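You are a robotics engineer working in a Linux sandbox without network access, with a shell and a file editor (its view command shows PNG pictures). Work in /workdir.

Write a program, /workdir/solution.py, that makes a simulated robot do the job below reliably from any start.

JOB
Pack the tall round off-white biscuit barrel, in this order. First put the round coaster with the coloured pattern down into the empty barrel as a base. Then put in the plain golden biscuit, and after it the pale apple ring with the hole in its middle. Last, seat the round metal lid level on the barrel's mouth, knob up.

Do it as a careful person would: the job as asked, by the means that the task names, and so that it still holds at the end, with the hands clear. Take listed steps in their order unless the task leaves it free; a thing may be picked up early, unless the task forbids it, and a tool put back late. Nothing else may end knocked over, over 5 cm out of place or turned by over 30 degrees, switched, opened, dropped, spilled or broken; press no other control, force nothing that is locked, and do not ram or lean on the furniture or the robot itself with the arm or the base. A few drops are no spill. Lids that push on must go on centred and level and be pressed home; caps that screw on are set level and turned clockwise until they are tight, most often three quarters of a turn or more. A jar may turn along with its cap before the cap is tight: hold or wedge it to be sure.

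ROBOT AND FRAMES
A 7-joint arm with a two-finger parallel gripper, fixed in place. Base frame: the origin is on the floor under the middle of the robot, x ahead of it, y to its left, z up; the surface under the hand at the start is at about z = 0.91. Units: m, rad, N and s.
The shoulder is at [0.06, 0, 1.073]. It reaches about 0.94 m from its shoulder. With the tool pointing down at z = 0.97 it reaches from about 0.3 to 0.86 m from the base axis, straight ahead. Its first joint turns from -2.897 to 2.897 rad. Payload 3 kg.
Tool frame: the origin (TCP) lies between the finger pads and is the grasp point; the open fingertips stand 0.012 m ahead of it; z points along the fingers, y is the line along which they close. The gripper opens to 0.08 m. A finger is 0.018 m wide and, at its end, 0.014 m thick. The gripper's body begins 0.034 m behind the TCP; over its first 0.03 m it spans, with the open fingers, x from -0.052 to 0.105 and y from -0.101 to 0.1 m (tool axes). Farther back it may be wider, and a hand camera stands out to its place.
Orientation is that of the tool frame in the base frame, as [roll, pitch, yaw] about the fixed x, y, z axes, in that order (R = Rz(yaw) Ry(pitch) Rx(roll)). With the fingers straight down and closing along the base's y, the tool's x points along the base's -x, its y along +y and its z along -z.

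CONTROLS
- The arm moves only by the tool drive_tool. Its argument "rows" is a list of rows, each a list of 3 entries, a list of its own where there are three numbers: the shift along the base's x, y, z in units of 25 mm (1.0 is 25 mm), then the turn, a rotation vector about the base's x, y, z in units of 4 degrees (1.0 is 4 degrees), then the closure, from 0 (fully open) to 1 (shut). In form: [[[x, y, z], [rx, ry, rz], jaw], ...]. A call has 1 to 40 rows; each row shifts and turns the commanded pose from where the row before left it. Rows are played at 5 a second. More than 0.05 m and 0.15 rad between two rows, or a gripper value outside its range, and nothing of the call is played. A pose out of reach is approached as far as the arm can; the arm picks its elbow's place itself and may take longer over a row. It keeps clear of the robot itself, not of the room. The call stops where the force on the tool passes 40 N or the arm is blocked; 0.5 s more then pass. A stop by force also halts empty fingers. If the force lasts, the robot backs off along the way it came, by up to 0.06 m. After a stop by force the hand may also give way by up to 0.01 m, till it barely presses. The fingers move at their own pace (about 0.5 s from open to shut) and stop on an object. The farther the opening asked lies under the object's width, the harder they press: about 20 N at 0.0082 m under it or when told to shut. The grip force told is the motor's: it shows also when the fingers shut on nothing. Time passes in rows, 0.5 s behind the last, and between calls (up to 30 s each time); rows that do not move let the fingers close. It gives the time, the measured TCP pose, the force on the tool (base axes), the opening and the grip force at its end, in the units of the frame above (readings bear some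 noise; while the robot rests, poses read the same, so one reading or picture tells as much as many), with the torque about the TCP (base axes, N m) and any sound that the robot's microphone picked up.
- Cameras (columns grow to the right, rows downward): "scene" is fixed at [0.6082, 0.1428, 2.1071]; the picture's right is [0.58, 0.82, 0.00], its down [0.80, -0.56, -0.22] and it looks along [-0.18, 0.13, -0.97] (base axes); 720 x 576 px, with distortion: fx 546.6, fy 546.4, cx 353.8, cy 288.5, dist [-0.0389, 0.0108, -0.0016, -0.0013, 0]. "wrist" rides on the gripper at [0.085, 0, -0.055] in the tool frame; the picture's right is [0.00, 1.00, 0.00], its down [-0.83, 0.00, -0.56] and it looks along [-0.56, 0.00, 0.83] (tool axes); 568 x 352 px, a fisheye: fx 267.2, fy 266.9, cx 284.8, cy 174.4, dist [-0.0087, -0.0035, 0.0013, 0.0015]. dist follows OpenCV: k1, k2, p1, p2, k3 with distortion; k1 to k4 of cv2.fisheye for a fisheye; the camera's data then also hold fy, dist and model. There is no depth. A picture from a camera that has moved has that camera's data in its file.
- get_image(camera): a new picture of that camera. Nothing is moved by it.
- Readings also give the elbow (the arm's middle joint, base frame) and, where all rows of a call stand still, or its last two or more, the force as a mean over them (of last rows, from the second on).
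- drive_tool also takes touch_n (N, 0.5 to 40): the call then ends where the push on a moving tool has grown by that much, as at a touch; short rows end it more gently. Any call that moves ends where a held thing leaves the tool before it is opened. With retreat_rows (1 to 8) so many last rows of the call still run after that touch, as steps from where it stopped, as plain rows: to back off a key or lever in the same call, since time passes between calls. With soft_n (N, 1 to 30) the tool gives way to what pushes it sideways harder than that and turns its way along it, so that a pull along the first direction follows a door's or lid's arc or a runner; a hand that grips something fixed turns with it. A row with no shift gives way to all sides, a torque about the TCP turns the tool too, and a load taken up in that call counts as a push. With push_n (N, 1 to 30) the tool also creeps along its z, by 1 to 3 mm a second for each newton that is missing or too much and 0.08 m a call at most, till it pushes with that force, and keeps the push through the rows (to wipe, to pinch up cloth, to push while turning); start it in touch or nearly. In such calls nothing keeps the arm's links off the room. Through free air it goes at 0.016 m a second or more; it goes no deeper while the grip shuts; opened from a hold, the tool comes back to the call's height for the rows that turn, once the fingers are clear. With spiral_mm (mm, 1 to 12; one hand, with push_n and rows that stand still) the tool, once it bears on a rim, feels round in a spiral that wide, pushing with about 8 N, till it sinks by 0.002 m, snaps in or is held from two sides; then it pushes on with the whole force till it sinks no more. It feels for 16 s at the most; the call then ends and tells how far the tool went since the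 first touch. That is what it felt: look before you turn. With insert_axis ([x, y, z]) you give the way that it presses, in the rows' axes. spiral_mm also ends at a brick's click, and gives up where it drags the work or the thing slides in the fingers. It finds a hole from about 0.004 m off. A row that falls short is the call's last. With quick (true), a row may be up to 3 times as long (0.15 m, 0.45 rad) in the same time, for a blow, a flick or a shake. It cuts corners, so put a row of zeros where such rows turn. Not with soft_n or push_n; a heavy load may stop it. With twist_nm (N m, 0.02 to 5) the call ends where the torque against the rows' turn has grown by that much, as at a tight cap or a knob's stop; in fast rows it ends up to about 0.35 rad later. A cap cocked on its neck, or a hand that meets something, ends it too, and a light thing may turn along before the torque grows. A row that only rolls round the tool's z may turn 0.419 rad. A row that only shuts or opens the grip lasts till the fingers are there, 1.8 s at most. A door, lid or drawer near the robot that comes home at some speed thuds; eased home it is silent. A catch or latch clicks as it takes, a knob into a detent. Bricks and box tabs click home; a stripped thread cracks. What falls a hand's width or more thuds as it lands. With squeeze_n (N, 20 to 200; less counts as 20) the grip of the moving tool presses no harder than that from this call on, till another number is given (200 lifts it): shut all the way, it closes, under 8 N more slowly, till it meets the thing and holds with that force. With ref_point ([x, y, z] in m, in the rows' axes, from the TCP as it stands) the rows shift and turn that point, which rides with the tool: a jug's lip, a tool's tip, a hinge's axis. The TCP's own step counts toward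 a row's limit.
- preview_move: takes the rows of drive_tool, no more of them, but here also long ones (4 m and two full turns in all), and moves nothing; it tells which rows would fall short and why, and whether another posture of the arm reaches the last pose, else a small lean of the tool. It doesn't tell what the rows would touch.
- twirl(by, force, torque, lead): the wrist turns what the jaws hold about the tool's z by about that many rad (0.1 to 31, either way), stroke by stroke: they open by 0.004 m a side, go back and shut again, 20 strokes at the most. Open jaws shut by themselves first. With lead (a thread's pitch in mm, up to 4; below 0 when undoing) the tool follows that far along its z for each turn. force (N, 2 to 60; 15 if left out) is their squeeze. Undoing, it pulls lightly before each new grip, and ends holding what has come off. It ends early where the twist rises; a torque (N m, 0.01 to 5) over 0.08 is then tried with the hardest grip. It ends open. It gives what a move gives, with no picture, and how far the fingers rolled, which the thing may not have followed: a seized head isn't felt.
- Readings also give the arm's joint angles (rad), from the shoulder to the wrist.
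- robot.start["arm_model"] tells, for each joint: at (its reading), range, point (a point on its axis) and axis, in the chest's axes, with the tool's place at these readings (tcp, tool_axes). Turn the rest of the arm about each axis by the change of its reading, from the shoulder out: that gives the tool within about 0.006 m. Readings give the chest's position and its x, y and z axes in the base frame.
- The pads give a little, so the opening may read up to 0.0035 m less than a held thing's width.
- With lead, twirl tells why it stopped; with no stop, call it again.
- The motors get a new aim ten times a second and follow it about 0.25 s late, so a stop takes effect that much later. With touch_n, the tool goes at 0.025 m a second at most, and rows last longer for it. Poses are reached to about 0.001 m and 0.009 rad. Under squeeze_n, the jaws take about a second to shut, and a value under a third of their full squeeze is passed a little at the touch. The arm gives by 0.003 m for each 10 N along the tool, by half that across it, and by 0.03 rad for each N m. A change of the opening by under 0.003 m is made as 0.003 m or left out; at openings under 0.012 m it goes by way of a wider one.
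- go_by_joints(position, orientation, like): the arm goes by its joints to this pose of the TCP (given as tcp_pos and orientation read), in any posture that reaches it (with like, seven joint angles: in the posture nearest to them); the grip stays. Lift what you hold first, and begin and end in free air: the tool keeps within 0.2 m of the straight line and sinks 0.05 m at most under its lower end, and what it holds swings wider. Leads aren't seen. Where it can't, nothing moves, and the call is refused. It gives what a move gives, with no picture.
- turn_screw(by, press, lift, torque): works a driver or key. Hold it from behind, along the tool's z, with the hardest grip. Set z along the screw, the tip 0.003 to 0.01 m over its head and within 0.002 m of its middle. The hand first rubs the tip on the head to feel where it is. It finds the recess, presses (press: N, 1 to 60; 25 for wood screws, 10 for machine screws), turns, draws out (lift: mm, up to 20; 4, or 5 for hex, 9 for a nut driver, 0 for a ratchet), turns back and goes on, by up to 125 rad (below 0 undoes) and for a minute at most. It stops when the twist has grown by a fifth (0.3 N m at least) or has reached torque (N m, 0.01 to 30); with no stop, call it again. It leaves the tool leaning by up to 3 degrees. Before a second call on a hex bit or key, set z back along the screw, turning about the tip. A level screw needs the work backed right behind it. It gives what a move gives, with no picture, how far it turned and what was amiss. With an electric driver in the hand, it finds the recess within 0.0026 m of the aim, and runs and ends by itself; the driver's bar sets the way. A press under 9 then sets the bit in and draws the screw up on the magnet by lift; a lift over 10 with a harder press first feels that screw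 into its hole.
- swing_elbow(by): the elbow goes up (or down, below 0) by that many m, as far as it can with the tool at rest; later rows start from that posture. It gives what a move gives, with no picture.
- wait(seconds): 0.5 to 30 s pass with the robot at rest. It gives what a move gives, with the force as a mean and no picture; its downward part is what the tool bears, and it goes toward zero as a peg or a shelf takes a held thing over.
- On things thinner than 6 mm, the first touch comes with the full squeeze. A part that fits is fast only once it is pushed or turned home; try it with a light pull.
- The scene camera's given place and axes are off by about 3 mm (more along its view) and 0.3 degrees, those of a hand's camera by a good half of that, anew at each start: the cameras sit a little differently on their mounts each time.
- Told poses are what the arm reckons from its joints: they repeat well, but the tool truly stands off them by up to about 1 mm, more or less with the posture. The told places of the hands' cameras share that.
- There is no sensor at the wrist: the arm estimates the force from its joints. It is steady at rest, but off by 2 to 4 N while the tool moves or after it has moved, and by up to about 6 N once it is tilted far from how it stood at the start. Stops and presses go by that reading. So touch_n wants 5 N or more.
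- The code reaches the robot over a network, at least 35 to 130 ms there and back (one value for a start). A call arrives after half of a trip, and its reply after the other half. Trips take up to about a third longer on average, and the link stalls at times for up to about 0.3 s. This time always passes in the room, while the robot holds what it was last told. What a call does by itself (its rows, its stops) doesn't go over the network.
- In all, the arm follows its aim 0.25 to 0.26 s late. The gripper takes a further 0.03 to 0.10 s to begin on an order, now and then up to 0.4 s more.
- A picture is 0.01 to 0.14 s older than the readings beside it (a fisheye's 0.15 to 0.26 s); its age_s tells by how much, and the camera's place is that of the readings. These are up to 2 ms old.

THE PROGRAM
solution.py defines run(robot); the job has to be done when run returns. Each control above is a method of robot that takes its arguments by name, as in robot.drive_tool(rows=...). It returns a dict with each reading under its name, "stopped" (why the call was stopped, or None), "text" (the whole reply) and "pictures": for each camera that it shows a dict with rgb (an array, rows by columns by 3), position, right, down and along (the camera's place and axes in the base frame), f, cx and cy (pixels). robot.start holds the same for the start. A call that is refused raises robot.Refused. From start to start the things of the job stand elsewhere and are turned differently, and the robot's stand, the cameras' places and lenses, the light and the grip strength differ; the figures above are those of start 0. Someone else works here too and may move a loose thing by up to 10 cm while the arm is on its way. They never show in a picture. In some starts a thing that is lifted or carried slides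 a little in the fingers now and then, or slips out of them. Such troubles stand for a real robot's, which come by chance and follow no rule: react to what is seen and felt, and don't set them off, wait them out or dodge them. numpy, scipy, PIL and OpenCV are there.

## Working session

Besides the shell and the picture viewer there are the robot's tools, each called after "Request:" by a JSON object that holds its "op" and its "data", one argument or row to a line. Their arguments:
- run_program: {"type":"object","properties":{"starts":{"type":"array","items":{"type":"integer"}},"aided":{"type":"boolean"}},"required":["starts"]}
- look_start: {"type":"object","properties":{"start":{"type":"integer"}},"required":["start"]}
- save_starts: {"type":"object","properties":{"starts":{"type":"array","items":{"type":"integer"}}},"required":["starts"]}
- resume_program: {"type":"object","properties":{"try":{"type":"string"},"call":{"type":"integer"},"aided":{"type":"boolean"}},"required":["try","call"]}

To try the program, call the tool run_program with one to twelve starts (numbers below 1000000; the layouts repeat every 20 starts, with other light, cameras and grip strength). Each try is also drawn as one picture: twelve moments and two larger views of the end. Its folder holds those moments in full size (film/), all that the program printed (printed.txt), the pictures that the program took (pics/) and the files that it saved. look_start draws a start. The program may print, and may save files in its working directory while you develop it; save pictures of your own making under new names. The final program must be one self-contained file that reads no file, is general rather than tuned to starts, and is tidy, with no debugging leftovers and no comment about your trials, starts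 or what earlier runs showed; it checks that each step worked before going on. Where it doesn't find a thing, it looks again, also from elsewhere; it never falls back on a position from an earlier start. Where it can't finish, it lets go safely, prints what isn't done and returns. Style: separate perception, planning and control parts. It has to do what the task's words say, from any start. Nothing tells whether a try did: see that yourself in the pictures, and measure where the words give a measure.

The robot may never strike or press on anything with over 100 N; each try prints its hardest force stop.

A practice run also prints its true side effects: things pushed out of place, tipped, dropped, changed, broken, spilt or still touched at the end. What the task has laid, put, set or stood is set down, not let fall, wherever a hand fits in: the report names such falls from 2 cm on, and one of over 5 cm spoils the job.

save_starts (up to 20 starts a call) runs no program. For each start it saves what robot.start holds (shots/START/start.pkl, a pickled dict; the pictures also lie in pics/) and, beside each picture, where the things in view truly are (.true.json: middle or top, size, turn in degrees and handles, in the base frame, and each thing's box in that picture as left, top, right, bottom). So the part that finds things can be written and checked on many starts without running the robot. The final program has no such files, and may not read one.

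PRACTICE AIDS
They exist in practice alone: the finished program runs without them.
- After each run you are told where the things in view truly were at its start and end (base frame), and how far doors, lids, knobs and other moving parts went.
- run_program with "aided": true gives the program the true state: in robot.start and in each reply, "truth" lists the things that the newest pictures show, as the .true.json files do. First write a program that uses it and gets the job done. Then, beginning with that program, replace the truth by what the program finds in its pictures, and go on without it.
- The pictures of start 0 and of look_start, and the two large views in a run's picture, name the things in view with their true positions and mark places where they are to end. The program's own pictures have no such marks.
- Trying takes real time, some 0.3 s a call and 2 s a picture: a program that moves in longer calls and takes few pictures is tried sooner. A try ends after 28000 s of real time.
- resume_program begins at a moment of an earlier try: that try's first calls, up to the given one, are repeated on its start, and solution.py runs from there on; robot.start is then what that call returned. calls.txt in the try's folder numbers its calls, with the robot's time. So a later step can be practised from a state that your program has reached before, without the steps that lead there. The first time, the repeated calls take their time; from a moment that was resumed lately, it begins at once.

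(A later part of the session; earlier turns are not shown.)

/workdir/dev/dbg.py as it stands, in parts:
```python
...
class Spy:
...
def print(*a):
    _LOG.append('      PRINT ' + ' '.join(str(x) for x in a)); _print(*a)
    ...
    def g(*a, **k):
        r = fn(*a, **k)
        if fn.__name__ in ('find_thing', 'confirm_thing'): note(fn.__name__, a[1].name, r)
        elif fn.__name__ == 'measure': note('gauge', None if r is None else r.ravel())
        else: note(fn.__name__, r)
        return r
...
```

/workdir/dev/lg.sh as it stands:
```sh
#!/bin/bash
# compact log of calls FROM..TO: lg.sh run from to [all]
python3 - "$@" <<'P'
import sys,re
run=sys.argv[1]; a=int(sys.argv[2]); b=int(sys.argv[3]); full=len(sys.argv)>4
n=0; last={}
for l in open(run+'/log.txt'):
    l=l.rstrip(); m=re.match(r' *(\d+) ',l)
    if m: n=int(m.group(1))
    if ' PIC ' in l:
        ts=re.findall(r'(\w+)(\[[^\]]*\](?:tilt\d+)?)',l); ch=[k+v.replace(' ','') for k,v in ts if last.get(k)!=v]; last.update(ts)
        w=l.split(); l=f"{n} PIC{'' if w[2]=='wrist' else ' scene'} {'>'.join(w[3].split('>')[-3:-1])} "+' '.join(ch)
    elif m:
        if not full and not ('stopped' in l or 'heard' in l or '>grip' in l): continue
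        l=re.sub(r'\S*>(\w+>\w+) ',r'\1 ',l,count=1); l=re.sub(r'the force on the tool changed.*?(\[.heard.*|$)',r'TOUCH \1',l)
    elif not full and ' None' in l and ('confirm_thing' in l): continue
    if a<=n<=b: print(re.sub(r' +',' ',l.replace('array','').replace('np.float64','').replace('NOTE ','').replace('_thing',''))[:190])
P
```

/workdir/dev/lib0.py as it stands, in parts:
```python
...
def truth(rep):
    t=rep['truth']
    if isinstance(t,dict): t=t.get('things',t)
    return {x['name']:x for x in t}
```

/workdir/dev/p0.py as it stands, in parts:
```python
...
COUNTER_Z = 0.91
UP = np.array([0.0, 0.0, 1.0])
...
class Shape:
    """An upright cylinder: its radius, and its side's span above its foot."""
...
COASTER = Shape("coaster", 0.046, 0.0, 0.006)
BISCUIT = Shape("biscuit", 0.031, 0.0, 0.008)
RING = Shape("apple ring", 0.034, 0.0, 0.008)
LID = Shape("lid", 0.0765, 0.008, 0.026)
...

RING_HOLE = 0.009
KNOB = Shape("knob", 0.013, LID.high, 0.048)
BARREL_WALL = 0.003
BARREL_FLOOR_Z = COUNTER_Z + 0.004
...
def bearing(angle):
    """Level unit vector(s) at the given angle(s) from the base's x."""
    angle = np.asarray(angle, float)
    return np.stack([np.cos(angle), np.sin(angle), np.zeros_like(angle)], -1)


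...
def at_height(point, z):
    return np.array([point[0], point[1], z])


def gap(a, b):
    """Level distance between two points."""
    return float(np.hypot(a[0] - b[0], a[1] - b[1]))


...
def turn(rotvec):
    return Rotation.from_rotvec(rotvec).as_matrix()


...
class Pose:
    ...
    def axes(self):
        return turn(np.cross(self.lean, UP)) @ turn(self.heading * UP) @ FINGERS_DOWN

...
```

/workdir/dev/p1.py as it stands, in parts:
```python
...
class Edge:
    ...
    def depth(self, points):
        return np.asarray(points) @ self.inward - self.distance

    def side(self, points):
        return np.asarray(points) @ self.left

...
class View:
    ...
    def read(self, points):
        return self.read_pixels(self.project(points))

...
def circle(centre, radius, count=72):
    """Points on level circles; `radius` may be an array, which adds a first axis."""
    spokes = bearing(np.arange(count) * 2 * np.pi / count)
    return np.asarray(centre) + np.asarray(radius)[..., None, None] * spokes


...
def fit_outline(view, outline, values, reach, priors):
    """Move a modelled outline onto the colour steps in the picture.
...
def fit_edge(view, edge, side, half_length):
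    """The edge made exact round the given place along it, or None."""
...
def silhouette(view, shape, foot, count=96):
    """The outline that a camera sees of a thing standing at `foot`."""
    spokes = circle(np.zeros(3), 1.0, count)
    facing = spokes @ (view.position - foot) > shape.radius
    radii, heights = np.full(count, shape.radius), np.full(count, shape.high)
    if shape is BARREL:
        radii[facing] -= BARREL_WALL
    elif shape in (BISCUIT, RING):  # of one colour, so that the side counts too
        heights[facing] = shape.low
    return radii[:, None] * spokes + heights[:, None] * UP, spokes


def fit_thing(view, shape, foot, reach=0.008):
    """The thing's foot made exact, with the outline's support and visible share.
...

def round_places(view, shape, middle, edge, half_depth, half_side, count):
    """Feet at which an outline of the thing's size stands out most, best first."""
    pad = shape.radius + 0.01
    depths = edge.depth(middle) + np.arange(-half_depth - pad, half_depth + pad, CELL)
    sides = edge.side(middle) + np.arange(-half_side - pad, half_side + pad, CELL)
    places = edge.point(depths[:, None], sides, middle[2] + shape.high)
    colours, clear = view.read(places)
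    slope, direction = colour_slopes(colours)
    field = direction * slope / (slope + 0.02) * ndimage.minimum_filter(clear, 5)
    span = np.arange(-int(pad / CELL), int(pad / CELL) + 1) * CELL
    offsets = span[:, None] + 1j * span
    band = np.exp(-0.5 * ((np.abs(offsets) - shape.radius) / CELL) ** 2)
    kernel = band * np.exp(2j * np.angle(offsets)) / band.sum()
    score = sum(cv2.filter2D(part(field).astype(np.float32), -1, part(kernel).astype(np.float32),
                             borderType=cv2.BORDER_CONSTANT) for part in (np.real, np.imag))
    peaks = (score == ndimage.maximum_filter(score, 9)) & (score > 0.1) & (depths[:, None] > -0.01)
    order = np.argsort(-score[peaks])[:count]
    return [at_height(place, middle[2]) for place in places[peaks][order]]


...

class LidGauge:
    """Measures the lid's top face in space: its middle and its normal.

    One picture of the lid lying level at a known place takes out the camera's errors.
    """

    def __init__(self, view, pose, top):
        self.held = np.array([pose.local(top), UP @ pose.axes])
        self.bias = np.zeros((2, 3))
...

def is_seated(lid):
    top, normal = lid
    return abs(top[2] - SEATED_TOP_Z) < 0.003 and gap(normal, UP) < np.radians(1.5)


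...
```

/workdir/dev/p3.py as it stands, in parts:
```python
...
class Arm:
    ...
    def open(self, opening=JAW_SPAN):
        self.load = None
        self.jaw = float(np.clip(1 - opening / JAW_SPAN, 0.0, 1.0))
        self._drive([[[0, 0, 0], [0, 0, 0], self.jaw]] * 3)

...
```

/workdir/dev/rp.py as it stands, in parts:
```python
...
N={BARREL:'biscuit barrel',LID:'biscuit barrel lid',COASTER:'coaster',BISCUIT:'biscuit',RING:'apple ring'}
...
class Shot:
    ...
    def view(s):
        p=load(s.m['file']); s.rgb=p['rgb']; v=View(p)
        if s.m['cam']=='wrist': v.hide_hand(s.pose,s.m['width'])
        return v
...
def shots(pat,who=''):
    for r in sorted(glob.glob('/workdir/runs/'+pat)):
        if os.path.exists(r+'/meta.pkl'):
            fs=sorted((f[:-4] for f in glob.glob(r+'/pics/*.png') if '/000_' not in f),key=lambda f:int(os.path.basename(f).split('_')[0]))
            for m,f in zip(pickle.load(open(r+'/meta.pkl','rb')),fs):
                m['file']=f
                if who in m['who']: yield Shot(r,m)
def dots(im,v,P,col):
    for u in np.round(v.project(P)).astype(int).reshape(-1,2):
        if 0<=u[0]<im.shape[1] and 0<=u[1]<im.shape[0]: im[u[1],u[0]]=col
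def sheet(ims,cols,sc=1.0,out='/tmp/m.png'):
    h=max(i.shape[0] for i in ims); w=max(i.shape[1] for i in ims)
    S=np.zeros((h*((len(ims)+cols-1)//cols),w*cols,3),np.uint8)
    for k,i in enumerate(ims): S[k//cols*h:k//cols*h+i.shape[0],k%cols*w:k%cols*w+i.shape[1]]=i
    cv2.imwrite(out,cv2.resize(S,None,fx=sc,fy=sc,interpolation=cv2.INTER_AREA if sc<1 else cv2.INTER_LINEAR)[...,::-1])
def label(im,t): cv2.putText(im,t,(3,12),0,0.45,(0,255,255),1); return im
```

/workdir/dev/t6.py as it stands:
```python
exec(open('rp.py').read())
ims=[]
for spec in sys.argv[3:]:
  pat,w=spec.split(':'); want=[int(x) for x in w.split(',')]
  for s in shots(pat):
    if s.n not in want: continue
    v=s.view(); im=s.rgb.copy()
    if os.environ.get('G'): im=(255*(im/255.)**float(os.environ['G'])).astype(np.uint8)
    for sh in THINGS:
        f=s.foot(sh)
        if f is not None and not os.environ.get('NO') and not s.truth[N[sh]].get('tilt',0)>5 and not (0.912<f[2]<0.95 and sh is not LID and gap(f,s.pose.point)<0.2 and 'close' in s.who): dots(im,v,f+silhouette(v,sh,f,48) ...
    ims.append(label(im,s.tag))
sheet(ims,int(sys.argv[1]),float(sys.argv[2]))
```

View /tmp/m.png

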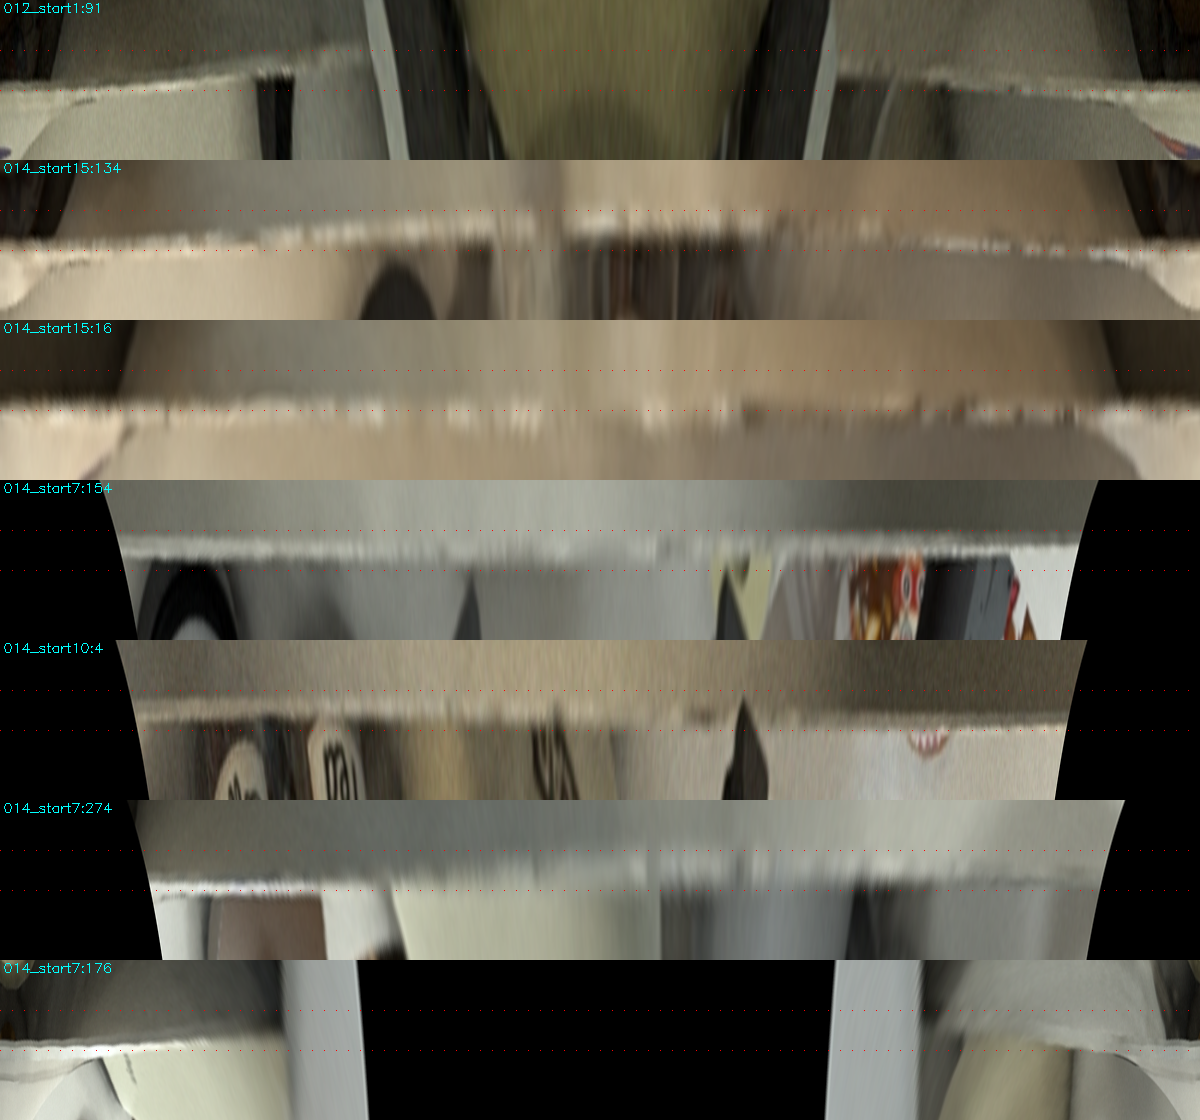

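```bash
cd /workdir/dev && python3 - <<'E'
s=open('p0.py').read()
s=s.replace("BARREL_WALL = 0.003","BARREL_WALL = 0.0013").replace('Shape("biscuit", 0.031,','Shape("biscuit", 0.0303,').replace("RING_HOLE = 0.009\n","")
open('p0.py','w').write(s)
s=open('p1.py').read()
s=s.replace("elif shape in (BISCUIT, RING):  # of one colour, so that the side counts too","elif shape is not LID:  # its side and its top are of one colour")
a=s.index('def round_places')
s=s[:a]+'''def pattern_middle(view, foot):
    """The coaster's foot, from the point round which its rings of colour are sharpest."""
    rings = circle(COASTER.high * UP, np.arange(0.002, COASTER.radius + 0.005, 0.001), 48)

    def sharpness(place):
        colours, clear = view.read(place + rings)
        steps = np.diff(colours, axis=0) * (clear[1:] & clear[:-1])[..., None]
        return (steps.mean(1) ** 2).sum()

    for span in (np.arange(-4, 5) * 0.0015, np.arange(-2, 3) * 0.0005):
        foot = max((foot + [x, y, 0.0] for x in span for y in span), key=sharpness)
    return foot


'''+s[a:]
open('p1.py','w').write(s)
E
cat > t12.py <<'E'
exec(open('rp.py').read())
np.set_printoptions(precision=1); rng=np.random.default_rng(0)
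for s in shots(sys.argv[1],'overlook'):
    f=s.foot(COASTER)
    if f is None or f[2]>0.912 or gap(f,s.pose.point)>0.09: continue
    v=s.view(); q=fit_thing(v,COASTER,f+0.004*bearing(rng.uniform(0,7)))[0]; t=time.time(); p=pattern_middle(v,at_height(q,COUNTER_Z)); t=time.time()-t
    e=fit_edge(v,s.edge,s.edge.side(f),0.2)
    print(s.tag,(q-f)@s.pose.axes*1000,(p-f)@s.pose.axes*1000,'true depth %.1f'%(s.edge.depth(f)*1000),e and 'meas %.1f'%(e.depth(p)*1000),'cam %.0f'%(s.edge.depth(v.position)*1000),'%.2fs'%t)
E
python3 t12.py '01[24]*'; cd ..; bash dev/lg.sh runs/014_start7 50 85 all
```

```text
012_start1#2 [-1.8 -0.2  5.4] [-1.   0.6 -0. ] true depth 118.4 meas 121.7 cam 91 0.02s
012_start1#12 [-1.1  1.3 -2.6] [-1.   1.8 -0. ] true depth 73.1 meas 75.6 cam 91 0.02s
012_start1#26 [-0.8  0.2 -1.8] [-1.2  0.4  0. ] true depth 6.7 meas 12.2 cam -19 0.02s
014_start10#7 [ 2.8  0.5 -0.7] [3.  1.2 0. ] true depth 71.9 meas 69.3 cam 38 0.02s
014_start10#22 [ 1.2  0.1 -0.1] [2.1 0.5 0. ] true depth 14.4 meas 13.3 cam -15 0.02s
014_start10#34 [ 0.3 -0.6 -0.6] [0.5 0.1 0. ] true depth 14.4 meas 13.2 cam -14 0.02s
014_start10#46 [1.1 3.9 0.2] [ 2.2 -0.1  0. ] true depth 14.4 meas 13.4 cam -14 0.02s
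014_start10#58 [ 1.7 -0.6 -0.2] [ 2.1 -0.4 -0. ] true depth 14.4 meas 13.5 cam -14 0.02s
014_start10#70 [ 2.2  4.2 -1.7] [ 2.4 -0.2 -0. ] true depth 14.4 meas 13.3 cam -14 0.02s
014_start10#82 [ 1.8 -0.8 -0.6] [ 2.2 -0.5  0. ] true depth 14.4 meas 13.5 cam -13 0.02s
014_start15#21 [ 0.9  0.2 -2.5] [-0.4 -0.6  0. ] true depth 140.8 meas 139.9 cam 91 0.02s
014_start15#36 [ 0.9 -1.2  1.3] [ 0.9 -0.1  0. ] true depth 12.8 meas 13.0 cam -15 0.02s
014_start15#48 [ 2.7 -2.7  0.8] [ 2.7 -1.6  0. ] true depth 12.8 meas 12.6 cam -15 0.02s
014_start4#9 [ 1.2 -0.8 -1.4] [ 0.7 -0.6  0. ] true depth 63.5 meas 62.8 cam 32 0.02s
014_start4#24 [ 1.5 -1.6  0.2] [ 1.1 -1.  -0. ] true depth 16.5 meas 17.2 cam -13 0.02s
014_start4#38 [-2.8  1.3  0.9] [ 1.4 -0.4  0. ] true depth 18.5 meas 18.2 cam -14 0.02s
014_start4#50 [ 2.2 -1.5 -0.4] [ 1.8 -0.9  0. ] true depth 18.5 meas 18.3 cam -9 0.02s
014_start4#64 [ 3.3  2.8 -0.2] [ 2.3 -1.  -0. ] true depth 19.5 meas 20.2 cam -13 0.02s
014_start4#78 [-0.9  1.6 -0.9] [ 2.6 -0.9  0. ] true depth 19.5 meas 19.7 cam -15 0.02s
014_start4#92 [ 2.5  3.2 -0.5] [ 1.9 -0.8 -0. ] true depth 19.5 meas 19.4 cam -13 0.02s
014_start4#104 [ 1.5 -1.5 -0.7] [ 1.1 -0.9  0. ] true depth 19.5 meas 19.0 cam -9 0.02s
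014_start4#116 [-2.5  0.4  2.3] [ 1.9 -0.8 -0. ] true depth 19.5 meas 19.5 cam -8 0.02s
014_start4#130 [ 1.9 -1.7 -1.6] [ 1.4 -1.6 -0. ] true depth 19.5 meas 20.1 cam -14 0.02s
014_start4#142 [ 1.4 -1.8 -0.8] [ 1.  -1.2 -0. ] true depth 19.5 meas 19.4 cam -8 0.02s
014_start4#154 [ 2.2 -1.6 -1. ] [ 1.8 -1.  -0. ] true depth 19.5 meas 19.3 cam -10 0.02s
014_start7#13 [-0.4  2.3  2.1] [-0.2 -3.3  0. ] true depth 43.8 meas 44.6 cam 14 0.02s
014_start7#28 [-0.8 -3.4  2.1] [-0.4 -3.1 -0. ] true depth 16.2 meas 16.8 cam -11 0.02s
014_start7#55 [ 1.  -4.1 -1.4] [-0.2 -3.1 -0. ] true depth 156.9 meas 155.7 cam 95 0.02s
014_start7#67 [ 0.3 -3.5 -0.1] [-0.2 -2.7 -0. ] true depth 156.9 meas 154.9 cam 92 0.02s
014_start7#78 [ 1.4 -1.   0.8] [ 1.6 -0.3  0. ] true depth 156.9 meas 154.0 cam 92 0.02s
014_start7#92 [ 2.   4.3 -0.9] [ 1.1 -3.2  0. ] true depth 18.3 meas 18.8 cam -12 0.02s
014_start7#106 [-2.9  0.5 -0.4] [-0.  -3.6  0. ] true depth 14.8 meas 15.4 cam -12 0.02s
50 PIC locate>overlook 
 find coaster None
 51 [85] travel>move p=[0.3175, 0.5181, 1.2701] F=[0.3, 0.7, -0.4] w=0.0799
 52 [87] travel>move p=[0.3708, 0.3683, 1.2702] F=[-0.4, -0.1, -0.3] w=0.0799
53 PIC locate>hints 
 find coaster [0.6082 0.4269 0.91 ]
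 54 [90] travel>move p=[0.5943, 0.3911, 1.2289] F=[1.0, 1.0, 1.2] w=0.0799
55 PIC locate>overlook 
 find coaster [0.6127 0.4307 0.91 ]
 confirm lid None
 find lid None
 confirm biscuit None
 find biscuit [0.2889 0.5945 0.91 ]
 confirm apple ring [0.4451 0.4377 0.91 ]
 confirm barrel [0.7118 0.3644 0.91 ]
 fit_edge Edge(angle=(0.7802024529382745), distance=0.5833433657817365)
 plan_drag (Pose(point=([0.6241, 0.4419, 0.9295]), heading=(-0.6055613567519404), lean=([ 0.1644, -0.1138, 0. ])), ([-0.101, -0.1 , 0. ]))
 56 [97] travel>move p=[0.624, 0.4412, 1.1235] F=[1.4, 0.7, 0.0] w=0.0799
 57 [98] touch_down>open p=[0.6237, 0.4414, 1.1243] F=[0.7, 1.2, 0.8] w=0.0158
 58 [99] travel>move p=[0.6242, 0.4419, 1.1249] F=[1.0, 0.5, -0.2] w=0.0158
 59 [100] descend>move p=[0.6244, 0.4416, 1.1048] F=[0.7, 2.2, 0.5] w=0.0158
 60 [104] descend>move {'touch_n': 8} p=[0.6245, 0.442, 1.0353] F=[-0.5, 1.4, 2.6] w=0.0158 stopped in row 11: TOUCH 
 PRINT Setback: the arm stopped in row 11: the force on the tool changed by as much as was asked; the commanded pose now lies on the row's line, as far along as the tool got.
 61 [105] travel>move p=[0.6242, 0.4417, 1.1046] F=[2.0, 1.4, -0.5] w=0.0158
 62 [106] travel>move p=[0.6237, 0.4419, 1.124] F=[-0.5, 0.5, -0.4] w=0.0158
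 63 [112] travel>move p=[0.6837, 0.3936, 1.1252] F=[0.0, 0.8, 0.3] w=0.0158
64 PIC read_floor>centre_over_barrel barrel[0.71,0.364,1.0]
 confirm barrel [0.713 0.3651 0.91 ]
 changed_area 0.0
 65 [113] travel>move p=[0.683, 0.393, 1.1894] F=[0.6, 0.7, -0.3] w=0.0158
 66 [115] travel>move p=[0.5909, 0.3893, 1.2294] F=[0.7, 0.4, 1.0] w=0.0158
67 PIC locate>overlook 
 find coaster [0.6127 0.4308 0.91 ]
 confirm lid None
 find lid None
 confirm biscuit [0.2894 0.5939 0.91 ]
 confirm apple ring [0.4454 0.4375 0.91 ]
 confirm barrel [0.7123 0.3644 0.91 ]
 fit_edge Edge(angle=(0.785120715505992), distance=0.5831931933359468)
 plan_drag (Pose(point=([0.6241, 0.4421, 0.9295]), heading=(-0.6053908827210365), lean=([ 0.1645, -0.1138, 0. ])), ([-0.1002, -0.1002, 0. ]))
 68 [122] travel>move p=[0.6226, 0.4414, 1.1252] F=[0.7, 2.1, -0.3] w=0.0158
 69 [123] travel>move p=[0.6234, 0.4423, 1.1254] F=[0.3, 1.7, 0.8] w=0.0158
 70 [124] descend>move p=[0.6244, 0.4423, 1.1048] F=[1.0, 0.8, 0.7] w=0.0158
 71 [128] descend>move {'touch_n': 8} p=[0.6247, 0.4424, 1.0346] F=[-0.2, 0.6, 0.0] w=0.0158 stopped in row 11: TOUCH 
 PRINT Setback: the arm stopped in row 11: the force on the tool changed by as much as was asked; the commanded pose now lies on the row's line, as far along as the tool got.
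 72 [129] travel>move p=[0.6247, 0.442, 1.1058] F=[1.2, 0.8, 0.0] w=0.0158
 73 [130] travel>move p=[0.6247, 0.442, 1.1236] F=[1.7, 1.4, 0.1] w=0.0158
 74 [136] travel>move p=[0.6839, 0.3933, 1.1268] F=[-0.5, 1.7, 0.0] w=0.0158
75 PIC read_floor>centre_over_barrel barrel[0.711,0.364,1.0]
 confirm barrel [0.7138 0.3643 0.91 ]
 changed_area 7.2e-05
 76 [137] travel>move p=[0.6827, 0.3926, 1.1903] F=[0.3, 0.9, -0.5] w=0.0158
 77 [138] travel>move p=[0.5904, 0.3896, 1.2282] F=[0.9, 0.8, -1.1] w=0.0158
78 PIC locate>overlook 
 find coaster [0.6115 0.4282 0.91 ]
 confirm lid None
 find lid None
 confirm biscuit [0.2892 0.5905 0.91 ]
 confirm apple ring [0.4447 0.4348 0.91 ]
 confirm barrel [0.7124 0.3614 0.91 ]
 fit_edge Edge(angle=(0.7876914863077225), distance=0.5809246475485037)
 plan_drag (Pose(point=([0.6228, 0.4396, 0.9295]), heading=(-0.6070846806935593), lean=([ 0.1643, -0.1141, 0. ])), ([-0.0995, -0.0999, 0. ]))
 79 [145] travel>move p=[0.623, 0.4395, 1.1266] F=[0.9, 1.0, 0.4] w=0.0158
 80 [146] travel>move p=[0.6233, 0.4395, 1.1254] F=[0.5, 1.0, 0.1] w=0.0158
 81 [146] descend>move p=[0.6219, 0.4404, 1.1053] F=[0.8, 0.7, -0.2] w=0.0158
 82 [153] descend>move {'touch_n': 8} p=[0.6227, 0.4399, 0.9462] F=[0.7, 1.0, 0.8] w=0.0158
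83 PIC touch_down>recheck 
 confirm coaster [0.611 0.4273 0.91 ]
 84 [154] touch_down>move p=[0.6222, 0.4389, 0.9386] F=[0.5, 1.6, 0.9] w=0.0158
 85 [156] touch_down>feel {'touch_n': 5} p=[0.622, 0.4396, 0.9296] F=[0.4, 0.9, -0.4] w=0.0158 stopped in row 7: TOUCH 
```

```bash
cd /workdir; bash dev/lg.sh runs/014_start7 186 268 all | cut -c1-170; cd dev; NO=1 python3 t6.py 3 0.9 '014_start7:208,212,216,236,240,241,245,246,250,251' '012_start1:118,119,120,121,122,123,124,125,126'
```

```text
186 [319] travel>move p=[0.7122, 0.3621, 1.1244] F=[0.7, 0.0, -1.0] w=0.0709
187 [322] travel>move p=[0.6849, 0.3891, 1.1246] F=[1.3, 1.0, -0.7] w=0.0709
188 PIC read_floor>centre_over_barrel ring[0.709,0.368,0.932]
 confirm barrel [0.7141 0.3646 0.91 ]
189 [323] travel>move p=[0.6851, 0.3929, 1.1251] F=[0.3, 0.9, -0.1] w=0.0709
190 PIC read_floor>centre_over_barrel 
 confirm barrel [0.7138 0.3637 0.91 ]
 changed_area 0.00528
 plan_lid [Pose(point=([0.8955, 0.0967, 0.9506]), heading=(0.10752809408926318), lean=([0.3977, 0.0429, 0. ])), Pose(point=([0.7138, 0.3637, 1.1566]), heading=(0.47126005
191 [324] travel>move p=[0.6853, 0.3925, 1.1562] F=[-0.1, 0.3, -2.0] w=0.0709
192 [329] travel>move p=[0.7135, 0.3645, 1.1568] F=[0.5, 1.8, -0.1] w=0.0709
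193 PIC close_barrel>centre_over_barrel 
 confirm barrel None
 find barrel [0.7126 0.3626 0.91 ]
194 [330] travel>move p=[0.7132, 0.3643, 1.2297] F=[-0.8, 1.7, -1.0] w=0.0709
195 [332] travel>move p=[0.7117, 0.0653, 1.2307] F=[-0.8, 1.2, -0.5] w=0.0709
196 PIC locate>overlook 
 find lid [0.8974 0.0899 0.91 ]
 confirm barrel [0.7139 0.3552 0.91 ]
 plan_lid [Pose(point=([0.8974, 0.0899, 0.9506]), heading=(0.09982319116452819), lean=([0.398 , 0.0399, 0. ])), Pose(point=([0.7126, 0.3626, 1.1566]), heading=(0.47068002
197 [335] travel>move p=[0.898, 0.0901, 1.1249] F=[1.0, 1.3, 0.3] w=0.0709
198 [337] touch_down>open p=[0.8982, 0.0905, 1.1239] F=[0.5, 1.1, 0.7] w=0.0799
199 [338] travel>move p=[0.8976, 0.0899, 1.1248] F=[1.6, 1.0, 0.3] w=0.0799
200 [338] descend>move p=[0.8967, 0.0897, 1.1059] F=[1.1, 0.7, 0.1] w=0.0799
201 [344] descend>move {'touch_n': 8} p=[0.8971, 0.0896, 0.9897] F=[0.5, 1.8, 0.9] w=0.0799
202 PIC touch_down>recheck 
 confirm lid [0.9017 0.0937 0.91 ]
203 [345] touch_down>move p=[0.9019, 0.0938, 0.9807] F=[-1.0, 1.1, -0.1] w=0.0799
204 [349] touch_down>feel {'touch_n': 5} p=[0.9016, 0.0948, 0.951] F=[1.1, 1.6, 0.8] w=0.0799 stopped in row 19: TOUCH 
205 [350] take_from_above>move p=[0.9013, 0.0949, 0.9518] F=[1.5, 1.1, 0.6] w=0.0799
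206 PIC take_from_above>recheck 
 confirm lid [0.9009 0.0943 0.91 ]
207 [352] take_from_above>grip {'squeeze_n': 200} p=[0.9014, 0.0947, 0.9515] F=[0.1, 1.4, 0.8] w=0.0248
208 PIC close_barrel>recheck 
 confirm lid None
 PRINT Setback: the lid is no longer where it was.
209 [354] travel>move p=[0.9019, 0.0942, 1.1054] F=[2.1, 2.1, -1.3] w=0.0248
210 [355] travel>move p=[0.9009, 0.0942, 1.1359] F=[1.2, 0.2, -1.8] w=0.0248
211 [356] travel>move p=[0.8995, 0.0945, 1.1384] F=[1.2, 1.3, -1.6] w=0.0248
212 [364] put_back>feel {'touch_n': 7} p=[0.9022, 0.0946, 0.9513] F=[0.8, 2.0, 2.8] w=0.0248
213 [366] let_go>open p=[0.9021, 0.0945, 0.9513] F=[0.5, 1.5, 0.1] w=0.0795
 plan_lid [Pose(point=([0.9009, 0.0943, 0.9506]), heading=(0.10430671579672543), lean=([0.3978, 0.0416, 0. ])), Pose(point=([0.7126, 0.3626, 1.1566]), heading=(0.47068002
214 [368] travel>move p=[0.9018, 0.0943, 1.1027] F=[1.3, 1.8, -0.1] w=0.0795
215 [369] travel>move p=[0.9002, 0.0936, 1.1382] F=[0.7, 0.7, -0.2] w=0.0795
216 [372] travel>move p=[0.7114, 0.3633, 1.1559] F=[0.5, 1.8, 1.5] w=0.0795
217 PIC close_barrel>centre_over_barrel lid[0.9,0.094,0.934]
 confirm barrel [0.7125 0.3634 0.91 ]
218 [373] travel>move p=[0.7117, 0.3628, 1.23] F=[-0.5, 1.3, 0.7] w=0.0795
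219 [376] travel>move p=[0.718, 0.0646, 1.2297] F=[0.6, 1.3, 0.3] w=0.0795
220 PIC locate>overlook 
 find lid [0.903 0.0947 0.91 ]
 confirm barrel [0.7134 0.3582 0.91 ]
 plan_lid [Pose(point=([0.903 , 0.0947, 0.9506]), heading=(0.10444361661154515), lean=([0.3978, 0.0417, 0. ])), Pose(point=([0.7125, 0.3634, 1.1566]), heading=(0.47166759
221 [379] travel>move p=[0.9032, 0.0936, 1.124] F=[2.5, 0.8, -0.4] w=0.0795
222 [380] travel>move p=[0.903, 0.095, 1.1264] F=[1.4, 1.7, -0.2] w=0.0795
223 [380] descend>move p=[0.9036, 0.0944, 1.1056] F=[-0.3, 0.8, 0.7] w=0.0795
224 [386] descend>move {'touch_n': 8} p=[0.9033, 0.0948, 0.9898] F=[0.5, 0.4, 0.5] w=0.0795
225 PIC touch_down>recheck 
 confirm lid [0.902 0.0932 0.91 ]
226 [387] touch_down>move p=[0.9022, 0.0935, 0.9804] F=[1.1, 1.1, 0.0] w=0.0795
227 [391] touch_down>feel {'touch_n': 5} p=[0.9018, 0.093, 0.9512] F=[0.4, 1.0, 0.8] w=0.0795 stopped in row 18: TOUCH 
228 [392] take_from_above>move p=[0.9018, 0.0932, 0.9517] F=[1.4, 0.1, -0.5] w=0.0795
229 PIC take_from_above>recheck 
 confirm lid [0.901 0.0933 0.91 ]
230 [394] take_from_above>grip {'squeeze_n': 200} p=[0.9019, 0.0931, 0.9517] F=[1.4, -0.3, -0.4] w=0.0248
231 PIC close_barrel>recheck lid[0.9,0.093,0.934]
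 confirm lid [0.9012 0.092 0.91 ]
 gauge [ 0.9029 0.0916 0.9347 -0.0046 0.0033 1. ]
232 [395] lift>move p=[0.9019, 0.0937, 0.9825] F=[1.2, 0.2, -1.2] w=0.0248
233 [396] travel>move p=[0.9018, 0.0928, 1.104] F=[1.2, 0.6, -1.0] w=0.0248
234 [398] travel>move p=[0.9011, 0.0928, 1.1395] F=[0.9, 0.9, -0.9] w=0.0248
235 [401] travel>move p=[0.7121, 0.3638, 1.1563] F=[1.3, 0.9, -1.2] w=0.0238
236 PIC seat_lid>gauge_lid lid[0.71,0.363,1.126]tilt1
 gauge [ 0.7096 0.3627 1.1434 -0.1358 -0.137 0.9806]
237 [402] seat_lid>move p=[0.7149, 0.3662, 1.1404] F=[-2.3, 0.4, 4.8] w=0.0238
238 [403] seat_lid>feel {'touch_n': 6} p=[0.7153, 0.3661, 1.1405] F=[-1.0, 0.9, 1.2] w=0.0238 stopped in row 4: TOUCH 
239 [405] seat_lid>feel {'touch_n': 12} p=[0.7154, 0.3659, 1.1405] F=[1.1, 1.8, 1.8] w=0.0238 stopped in row 6: TOUCH 
240 PIC seat_lid>gauge_lid coaster[0.698,0.345,0.917] barrel[0.712,0.363,1.0] biscuit[0.713,0.363,0.924] ring[0.71,0.367,0.932] lid[0.713,0.363,1.111]tilt4
 gauge [ 0.7124 0.3621 1.1294 -0.1828 -0.1099 0.9755]
241 [406] seat_lid>move p=[0.7161, 0.3665, 1.1539] F=[1.4, 0.2, -1.7] w=0.0238
242 PIC seat_lid>gauge_lid barrel[0.713,0.363,1.0] biscuit[0.714,0.363,0.924] lid[0.713,0.363,1.124]tilt4
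 gauge [ 0.7129 0.3625 1.1428 -0.2218 -0.119 0.9661]
243 [408] seat_lid>move p=[0.7172, 0.3673, 1.1375] F=[0.4, -1.2, 2.2] w=0.0238
244 [409] seat_lid>feel {'touch_n': 6} p=[0.7165, 0.3659, 1.1348] F=[1.7, -0.9, 0.2] w=0.0238 stopped in row 4: TOUCH 
245 [411] seat_lid>feel {'touch_n': 12} p=[0.716, 0.366, 1.1348] F=[0.9, -0.5, -0.4] w=0.0238 stopped in row 6: TOUCH 
246 PIC seat_lid>gauge_lid coaster[0.697,0.344,0.917] barrel[0.711,0.362,1.0] biscuit[0.712,0.363,0.924] ring[0.709,0.366,0.932] lid[0.711,0.363,1.106]
 gauge [ 0.7 0.3567 1.1252 -0.5243 -0.214 0.8197]
247 [412] seat_lid>move p=[0.7161, 0.3661, 1.1374] F=[1.1, -0.2, -1.7] w=0.0238
248 PIC seat_lid>gauge_lid coaster[0.697,0.345,0.917] barrel[0.711,0.363,1.0] ring[0.709,0.367,0.932] lid[0.711,0.363,1.108]
 gauge None
 PRINT Setback: the lid is not where it should be.
249 [412] travel>move p=[0.7153, 0.366, 1.1402] F=[1.0, 0.9, -0.3] w=0.0238
250 [416] travel>move p=[0.8987, 0.0933, 1.1498] F=[1.0, 1.3, -0.1] w=0.0 stopped in row 10: the held thing left the tool; the commanded pose is now the measured on ['hea
251 [418] check_load>open p=[0.8987, 0.093, 1.1498] F=[1.1, 2.0, 0.0] w=0.0799
 PRINT Setback: the lid slipped out of the fingers.
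 plan_lid [Pose(point=([0.9012, 0.092 , 0.9506]), heading=(0.10177982579876656), lean=([0.3979, 0.0406, 0. ])), Pose(point=([0.7125, 0.3634, 1.1566]), heading=(0.47166759
252 [420] travel>move p=[0.897, 0.0924, 1.1563] F=[0.8, 0.9, -0.1] w=0.0799
253 [422] travel>move p=[0.715, 0.3637, 1.1572] F=[1.6, 1.1, 0.7] w=0.0799
254 PIC close_barrel>centre_over_barrel coaster[0.768,0.186,0.917] barrel[0.775,0.207,1.0] biscuit[0.782,0.203,0.924] ring[0.777,0.207,0.932] lid[0.92,0.073,0.934]
 confirm barrel None
 find barrel None
255 [424] travel>move p=[0.7142, 0.3643, 1.269] F=[1.4, 0.0, -0.4] w=0.0799
256 [427] travel>move p=[0.3676, 0.3684, 1.2709] F=[1.5, 0.1, -0.9] w=0.0799
257 PIC locate>hints 
 find barrel None
258 PIC scene locate>hints 
 find barrel [0.7712 0.2062 0.91 ]
259 [430] travel>move p=[0.6893, 0.1747, 1.23] F=[0.1, 1.0, -1.2] w=0.0799
260 PIC locate>overlook 
 find barrel [0.7763 0.2066 0.91 ]
 confirm lid None
 find lid [0.9229 0.0707 0.91 ]
261 [432] travel>move p=[0.7772, 0.2057, 1.1568] F=[0.2, 2.5, -0.4] w=0.0799
262 PIC close_barrel>centre_over_barrel 
 confirm barrel [0.7763 0.2063 0.91 ]
263 [433] travel>move p=[0.777, 0.2063, 1.2294] F=[0.7, 0.4, -1.1] w=0.0799
264 [435] travel>move p=[0.7195, 0.0439, 1.2305] F=[1.4, 0.8, 0.4] w=0.0799
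265 PIC locate>overlook 
 find lid [0.9181 0.0692 0.91 ]
 confirm barrel [0.7763 0.2038 0.91 ]
 plan_lid [Pose(point=([0.9181, 0.0692, 0.9506]), heading=(0.5988488347224574), lean=([0.3304, 0.2255, 0. ])), Pose(point=([0.7763, 0.2063, 1.1566]), heading=(0.259781298
266 [437] travel>move p=[0.8697, 0.0622, 1.1489] F=[0.0, 1.1, -0.6] w=0.0799
267 [439] travel>move p=[0.875, 0.0629, 1.145] F=[0.9, 0.8, -0.6] w=0.0799
268 [440] descend>move p=[0.8805, 0.0643, 1.1372] F=[1.2, 1.0, 0.2] w=0.0799
```

View /tmp/m.png

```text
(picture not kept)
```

```bash
cd /workdir/dev && grep -n "def \|^class " p1.py | head -60 && python3 - <<'E'
s=open('p1.py').read()
a=s.index('class LidGauge'); b=s.index('def is_seated')
s=s[:a]+'''def fit_lid(view, top, normal):
    """The middle and the normal of the lid's top face made exact, and their support."""
    spokes = circle(np.zeros(3), 1.0, 120)
    facing = spokes @ turn(np.cross(UP, normal)).T @ (view.position - top) > LID.radius + 0.004
    spokes = np.vstack([spokes, spokes[facing]])
    points = LID.radius * spokes
    points[len(facing):, 2] = LID.low - LID.high

    def tilt(values):
        return turn([values[3], values[4], 0.0])

    def outline(values):
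        return values[:3] + points @ tilt(values).T, spokes @ tilt(values).T

    values, support, seen = fit_outline(view, outline, [*top, *np.cross(UP, normal)[:2]], 0.006,
                                        [0.01, 0.01, 0.01, 0.1, 0.1])
    return np.array([values[:3], tilt(values) @ UP]), support * (seen > 0.4)


class LidGauge:
    """Measures the lid's top face in space: its middle and its normal.

    One picture of the lid lying level at a known place takes out the camera's errors.
    """

    def __init__(self, view, pose, top):
        fit, support = fit_lid(view, top, UP)
        fit = fit if support > 0.5 else np.array([top, UP])
        self.bias = (fit - [top, UP]) @ pose.axes
        self.held = (fit - [pose.point, np.zeros(3)]) @ pose.axes

    def measure(self, view, pose, guess=None):
        """The lid near the guess, or near where it last was in the hand; or None.

        It may have slid down between the fingers, or swung about them.
        """
        offset = np.array([pose.point, np.zeros(3)])
        top, normal = self.held @ pose.axes.T + offset if guess is None else guess
        fits = [fit_lid(view, top - slide * UP, turn(swing * pose.axes[:, 1]) @ normal)
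                for slide in (0.0, 0.006, 0.012, -0.006) for swing in (0.0, -0.12, 0.12)]
        fit, support = max(fits, key=lambda result: result[1])
        if support < 0.6:
            return None
        self.held = (fit - offset) @ pose.axes
        return fit - self.bias @ pose.axes.T


'''+s[b:]
open('p1.py','w').write(s)
E
cat > t13.py <<'E'
exec(open('rp.py').read())
np.set_printoptions(precision=1); ims=[]; g=None; run=None
for s in shots(sys.argv[1]):
    if s.m['cam']!='wrist' or not (s.who.endswith(('close_barrel>recheck>look','gauge_lid>look','close_barrel>look')) or 'gauge' in s.who): continue
    v=s.view(); t=s.truth.get(N[LID])
    if not t: continue
    c=np.array(t['centre'])+0.002*UP
    if c[2]<0.94: g=LidGauge(v,s.pose,c); print(s.tag,'cal',g.bias[0]*1000,np.degrees(g.bias[1])); continue
    t0=time.time(); r=g.measure(v,s.pose,(c,UP) if s.m['width']>0.05 else None); t0=time.time()-t0
    if r is None: print(s.tag,None); continue
    f,sup=fit_lid(v,*(r+g.bias@s.pose.axes.T))
    print(s.tag,'err',(r[0]-c)*1000,'tilt',np.degrees(r[1][:2]),'true',t['tilt'],'sup %.2f  %.2fs'%(sup,t0),'held',g.held[0]*1000)
    im=s.rgb.copy(); dots(im,v,f[0]+circle(np.zeros(3),LID.radius,150)@turn(np.cross(UP,f[1])).T,(0,255,0)); ims.append(label(im,s.tag))
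sheet(ims[:12],3,0.9)
E
python3 t13.py '01[234]*'
```

```text
10:class Edge:
16:    def inward(self):
20:    def left(self):
23:    def depth(self, points):
26:    def side(self, points):
29:    def point(self, depth, side, z=COUNTER_Z):
35:class View:
42:    def __init__(self, picture):
59:    def project(self, points):
75:    def read_pixels(self, pixels):
84:    def read(self, points):
87:    def hide(self, points, margin=3):
93:    def hide_hand(self, pose, width):
105:def circle(centre, radius, count=72):
111:def colour_slopes(colours, blur=1.0):
119:def find_edge(view):
142:def steps_across(view, pixels, normals, window):
162:def fit_outline(view, outline, values, reach, priors):
195:def fit_edge(view, edge, side, half_length):
199:    def outline(values):
210:def silhouette(view, shape, foot, count=96):
222:def fit_thing(view, shape, foot, reach=0.008):
231:def pattern_middle(view, foot):
235:    def sharpness(place):
245:def round_places(view, shape, middle, edge, half_depth, half_side, count):
265:def median_colour(view, points):
270:def appearance(view, shape, foot, edge):
293:def looks_like(shape, colour, variety, core):
306:def confirm_thing(view, shape, foot, reach=0.008):
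312:def find_thing(view, shape, edge, near=None):
329:class LidGauge:
335:    def __init__(self, view, pose, top):
343:    def measure(self, view, pose, guess=None):
349:        def tilt(values):
352:        def outline(values):
366:def is_seated(lid):
371:def body_points(shape, foot):
375:def find_clutter(view, edge, middle, places):
394:def barrel_floor(view, barrel):
402:def changed_area(before, after):
012_start1#118 cal [ 0.7  0.7 -2.3] [-0.4  0.2  0. ]
012_start1#123 err [ 1.3  0.3 -0. ] tilt [ 0.  -0.1] true 0 sup 0.99  0.10s held [ 1.   1.5 18.9]
012_start1#127 err [ 0.9  0.7 -0.6] tilt [-0.3 -0.3] true 0 sup 0.98  0.09s held [ 1.2  1.2 18.3]
012_start1#130 err [ 0.8 -0.3 -1.3] tilt [0.1 0.2] true 0 sup 0.94  0.07s held [ 1.7  0.8 63.8]
014_start7#208 cal [-1.2 -2.2  2.2] [ 0.2  0.2 -0.1]
014_start7#231 cal [-2.  -1.7  2.2] [ 0.2  0.2 -0.1]
014_start7#236 err [ 0.2  0.3 -1. ] tilt [0.9 0.6] true 1 sup 0.89  0.11s held [11.2 -1.2 28.5]
014_start7#240 err [-0.4 -0.3 -1.1] tilt [0.3 3.8] true 4 sup 0.95  0.10s held [ 8.  -1.6 29.4]
014_start7#242 err [ 0.1  0.5 -1. ] tilt [0.4 3.9] true 4 sup 0.92  0.10s held [ 8.1 -1.3 29.6]
014_start7#246 err [-0.1 -1.3 -0.8] tilt [ 0.2 -0.5] true 0 sup 0.97  0.09s held [ 4.2 -1.6 29.9]
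014_start7#248 err [-0.  -1.3 -0.2] tilt [ 0.  -0.1] true 0 sup 0.97  0.08s held [ 4.3 -1.6 29.9]
```

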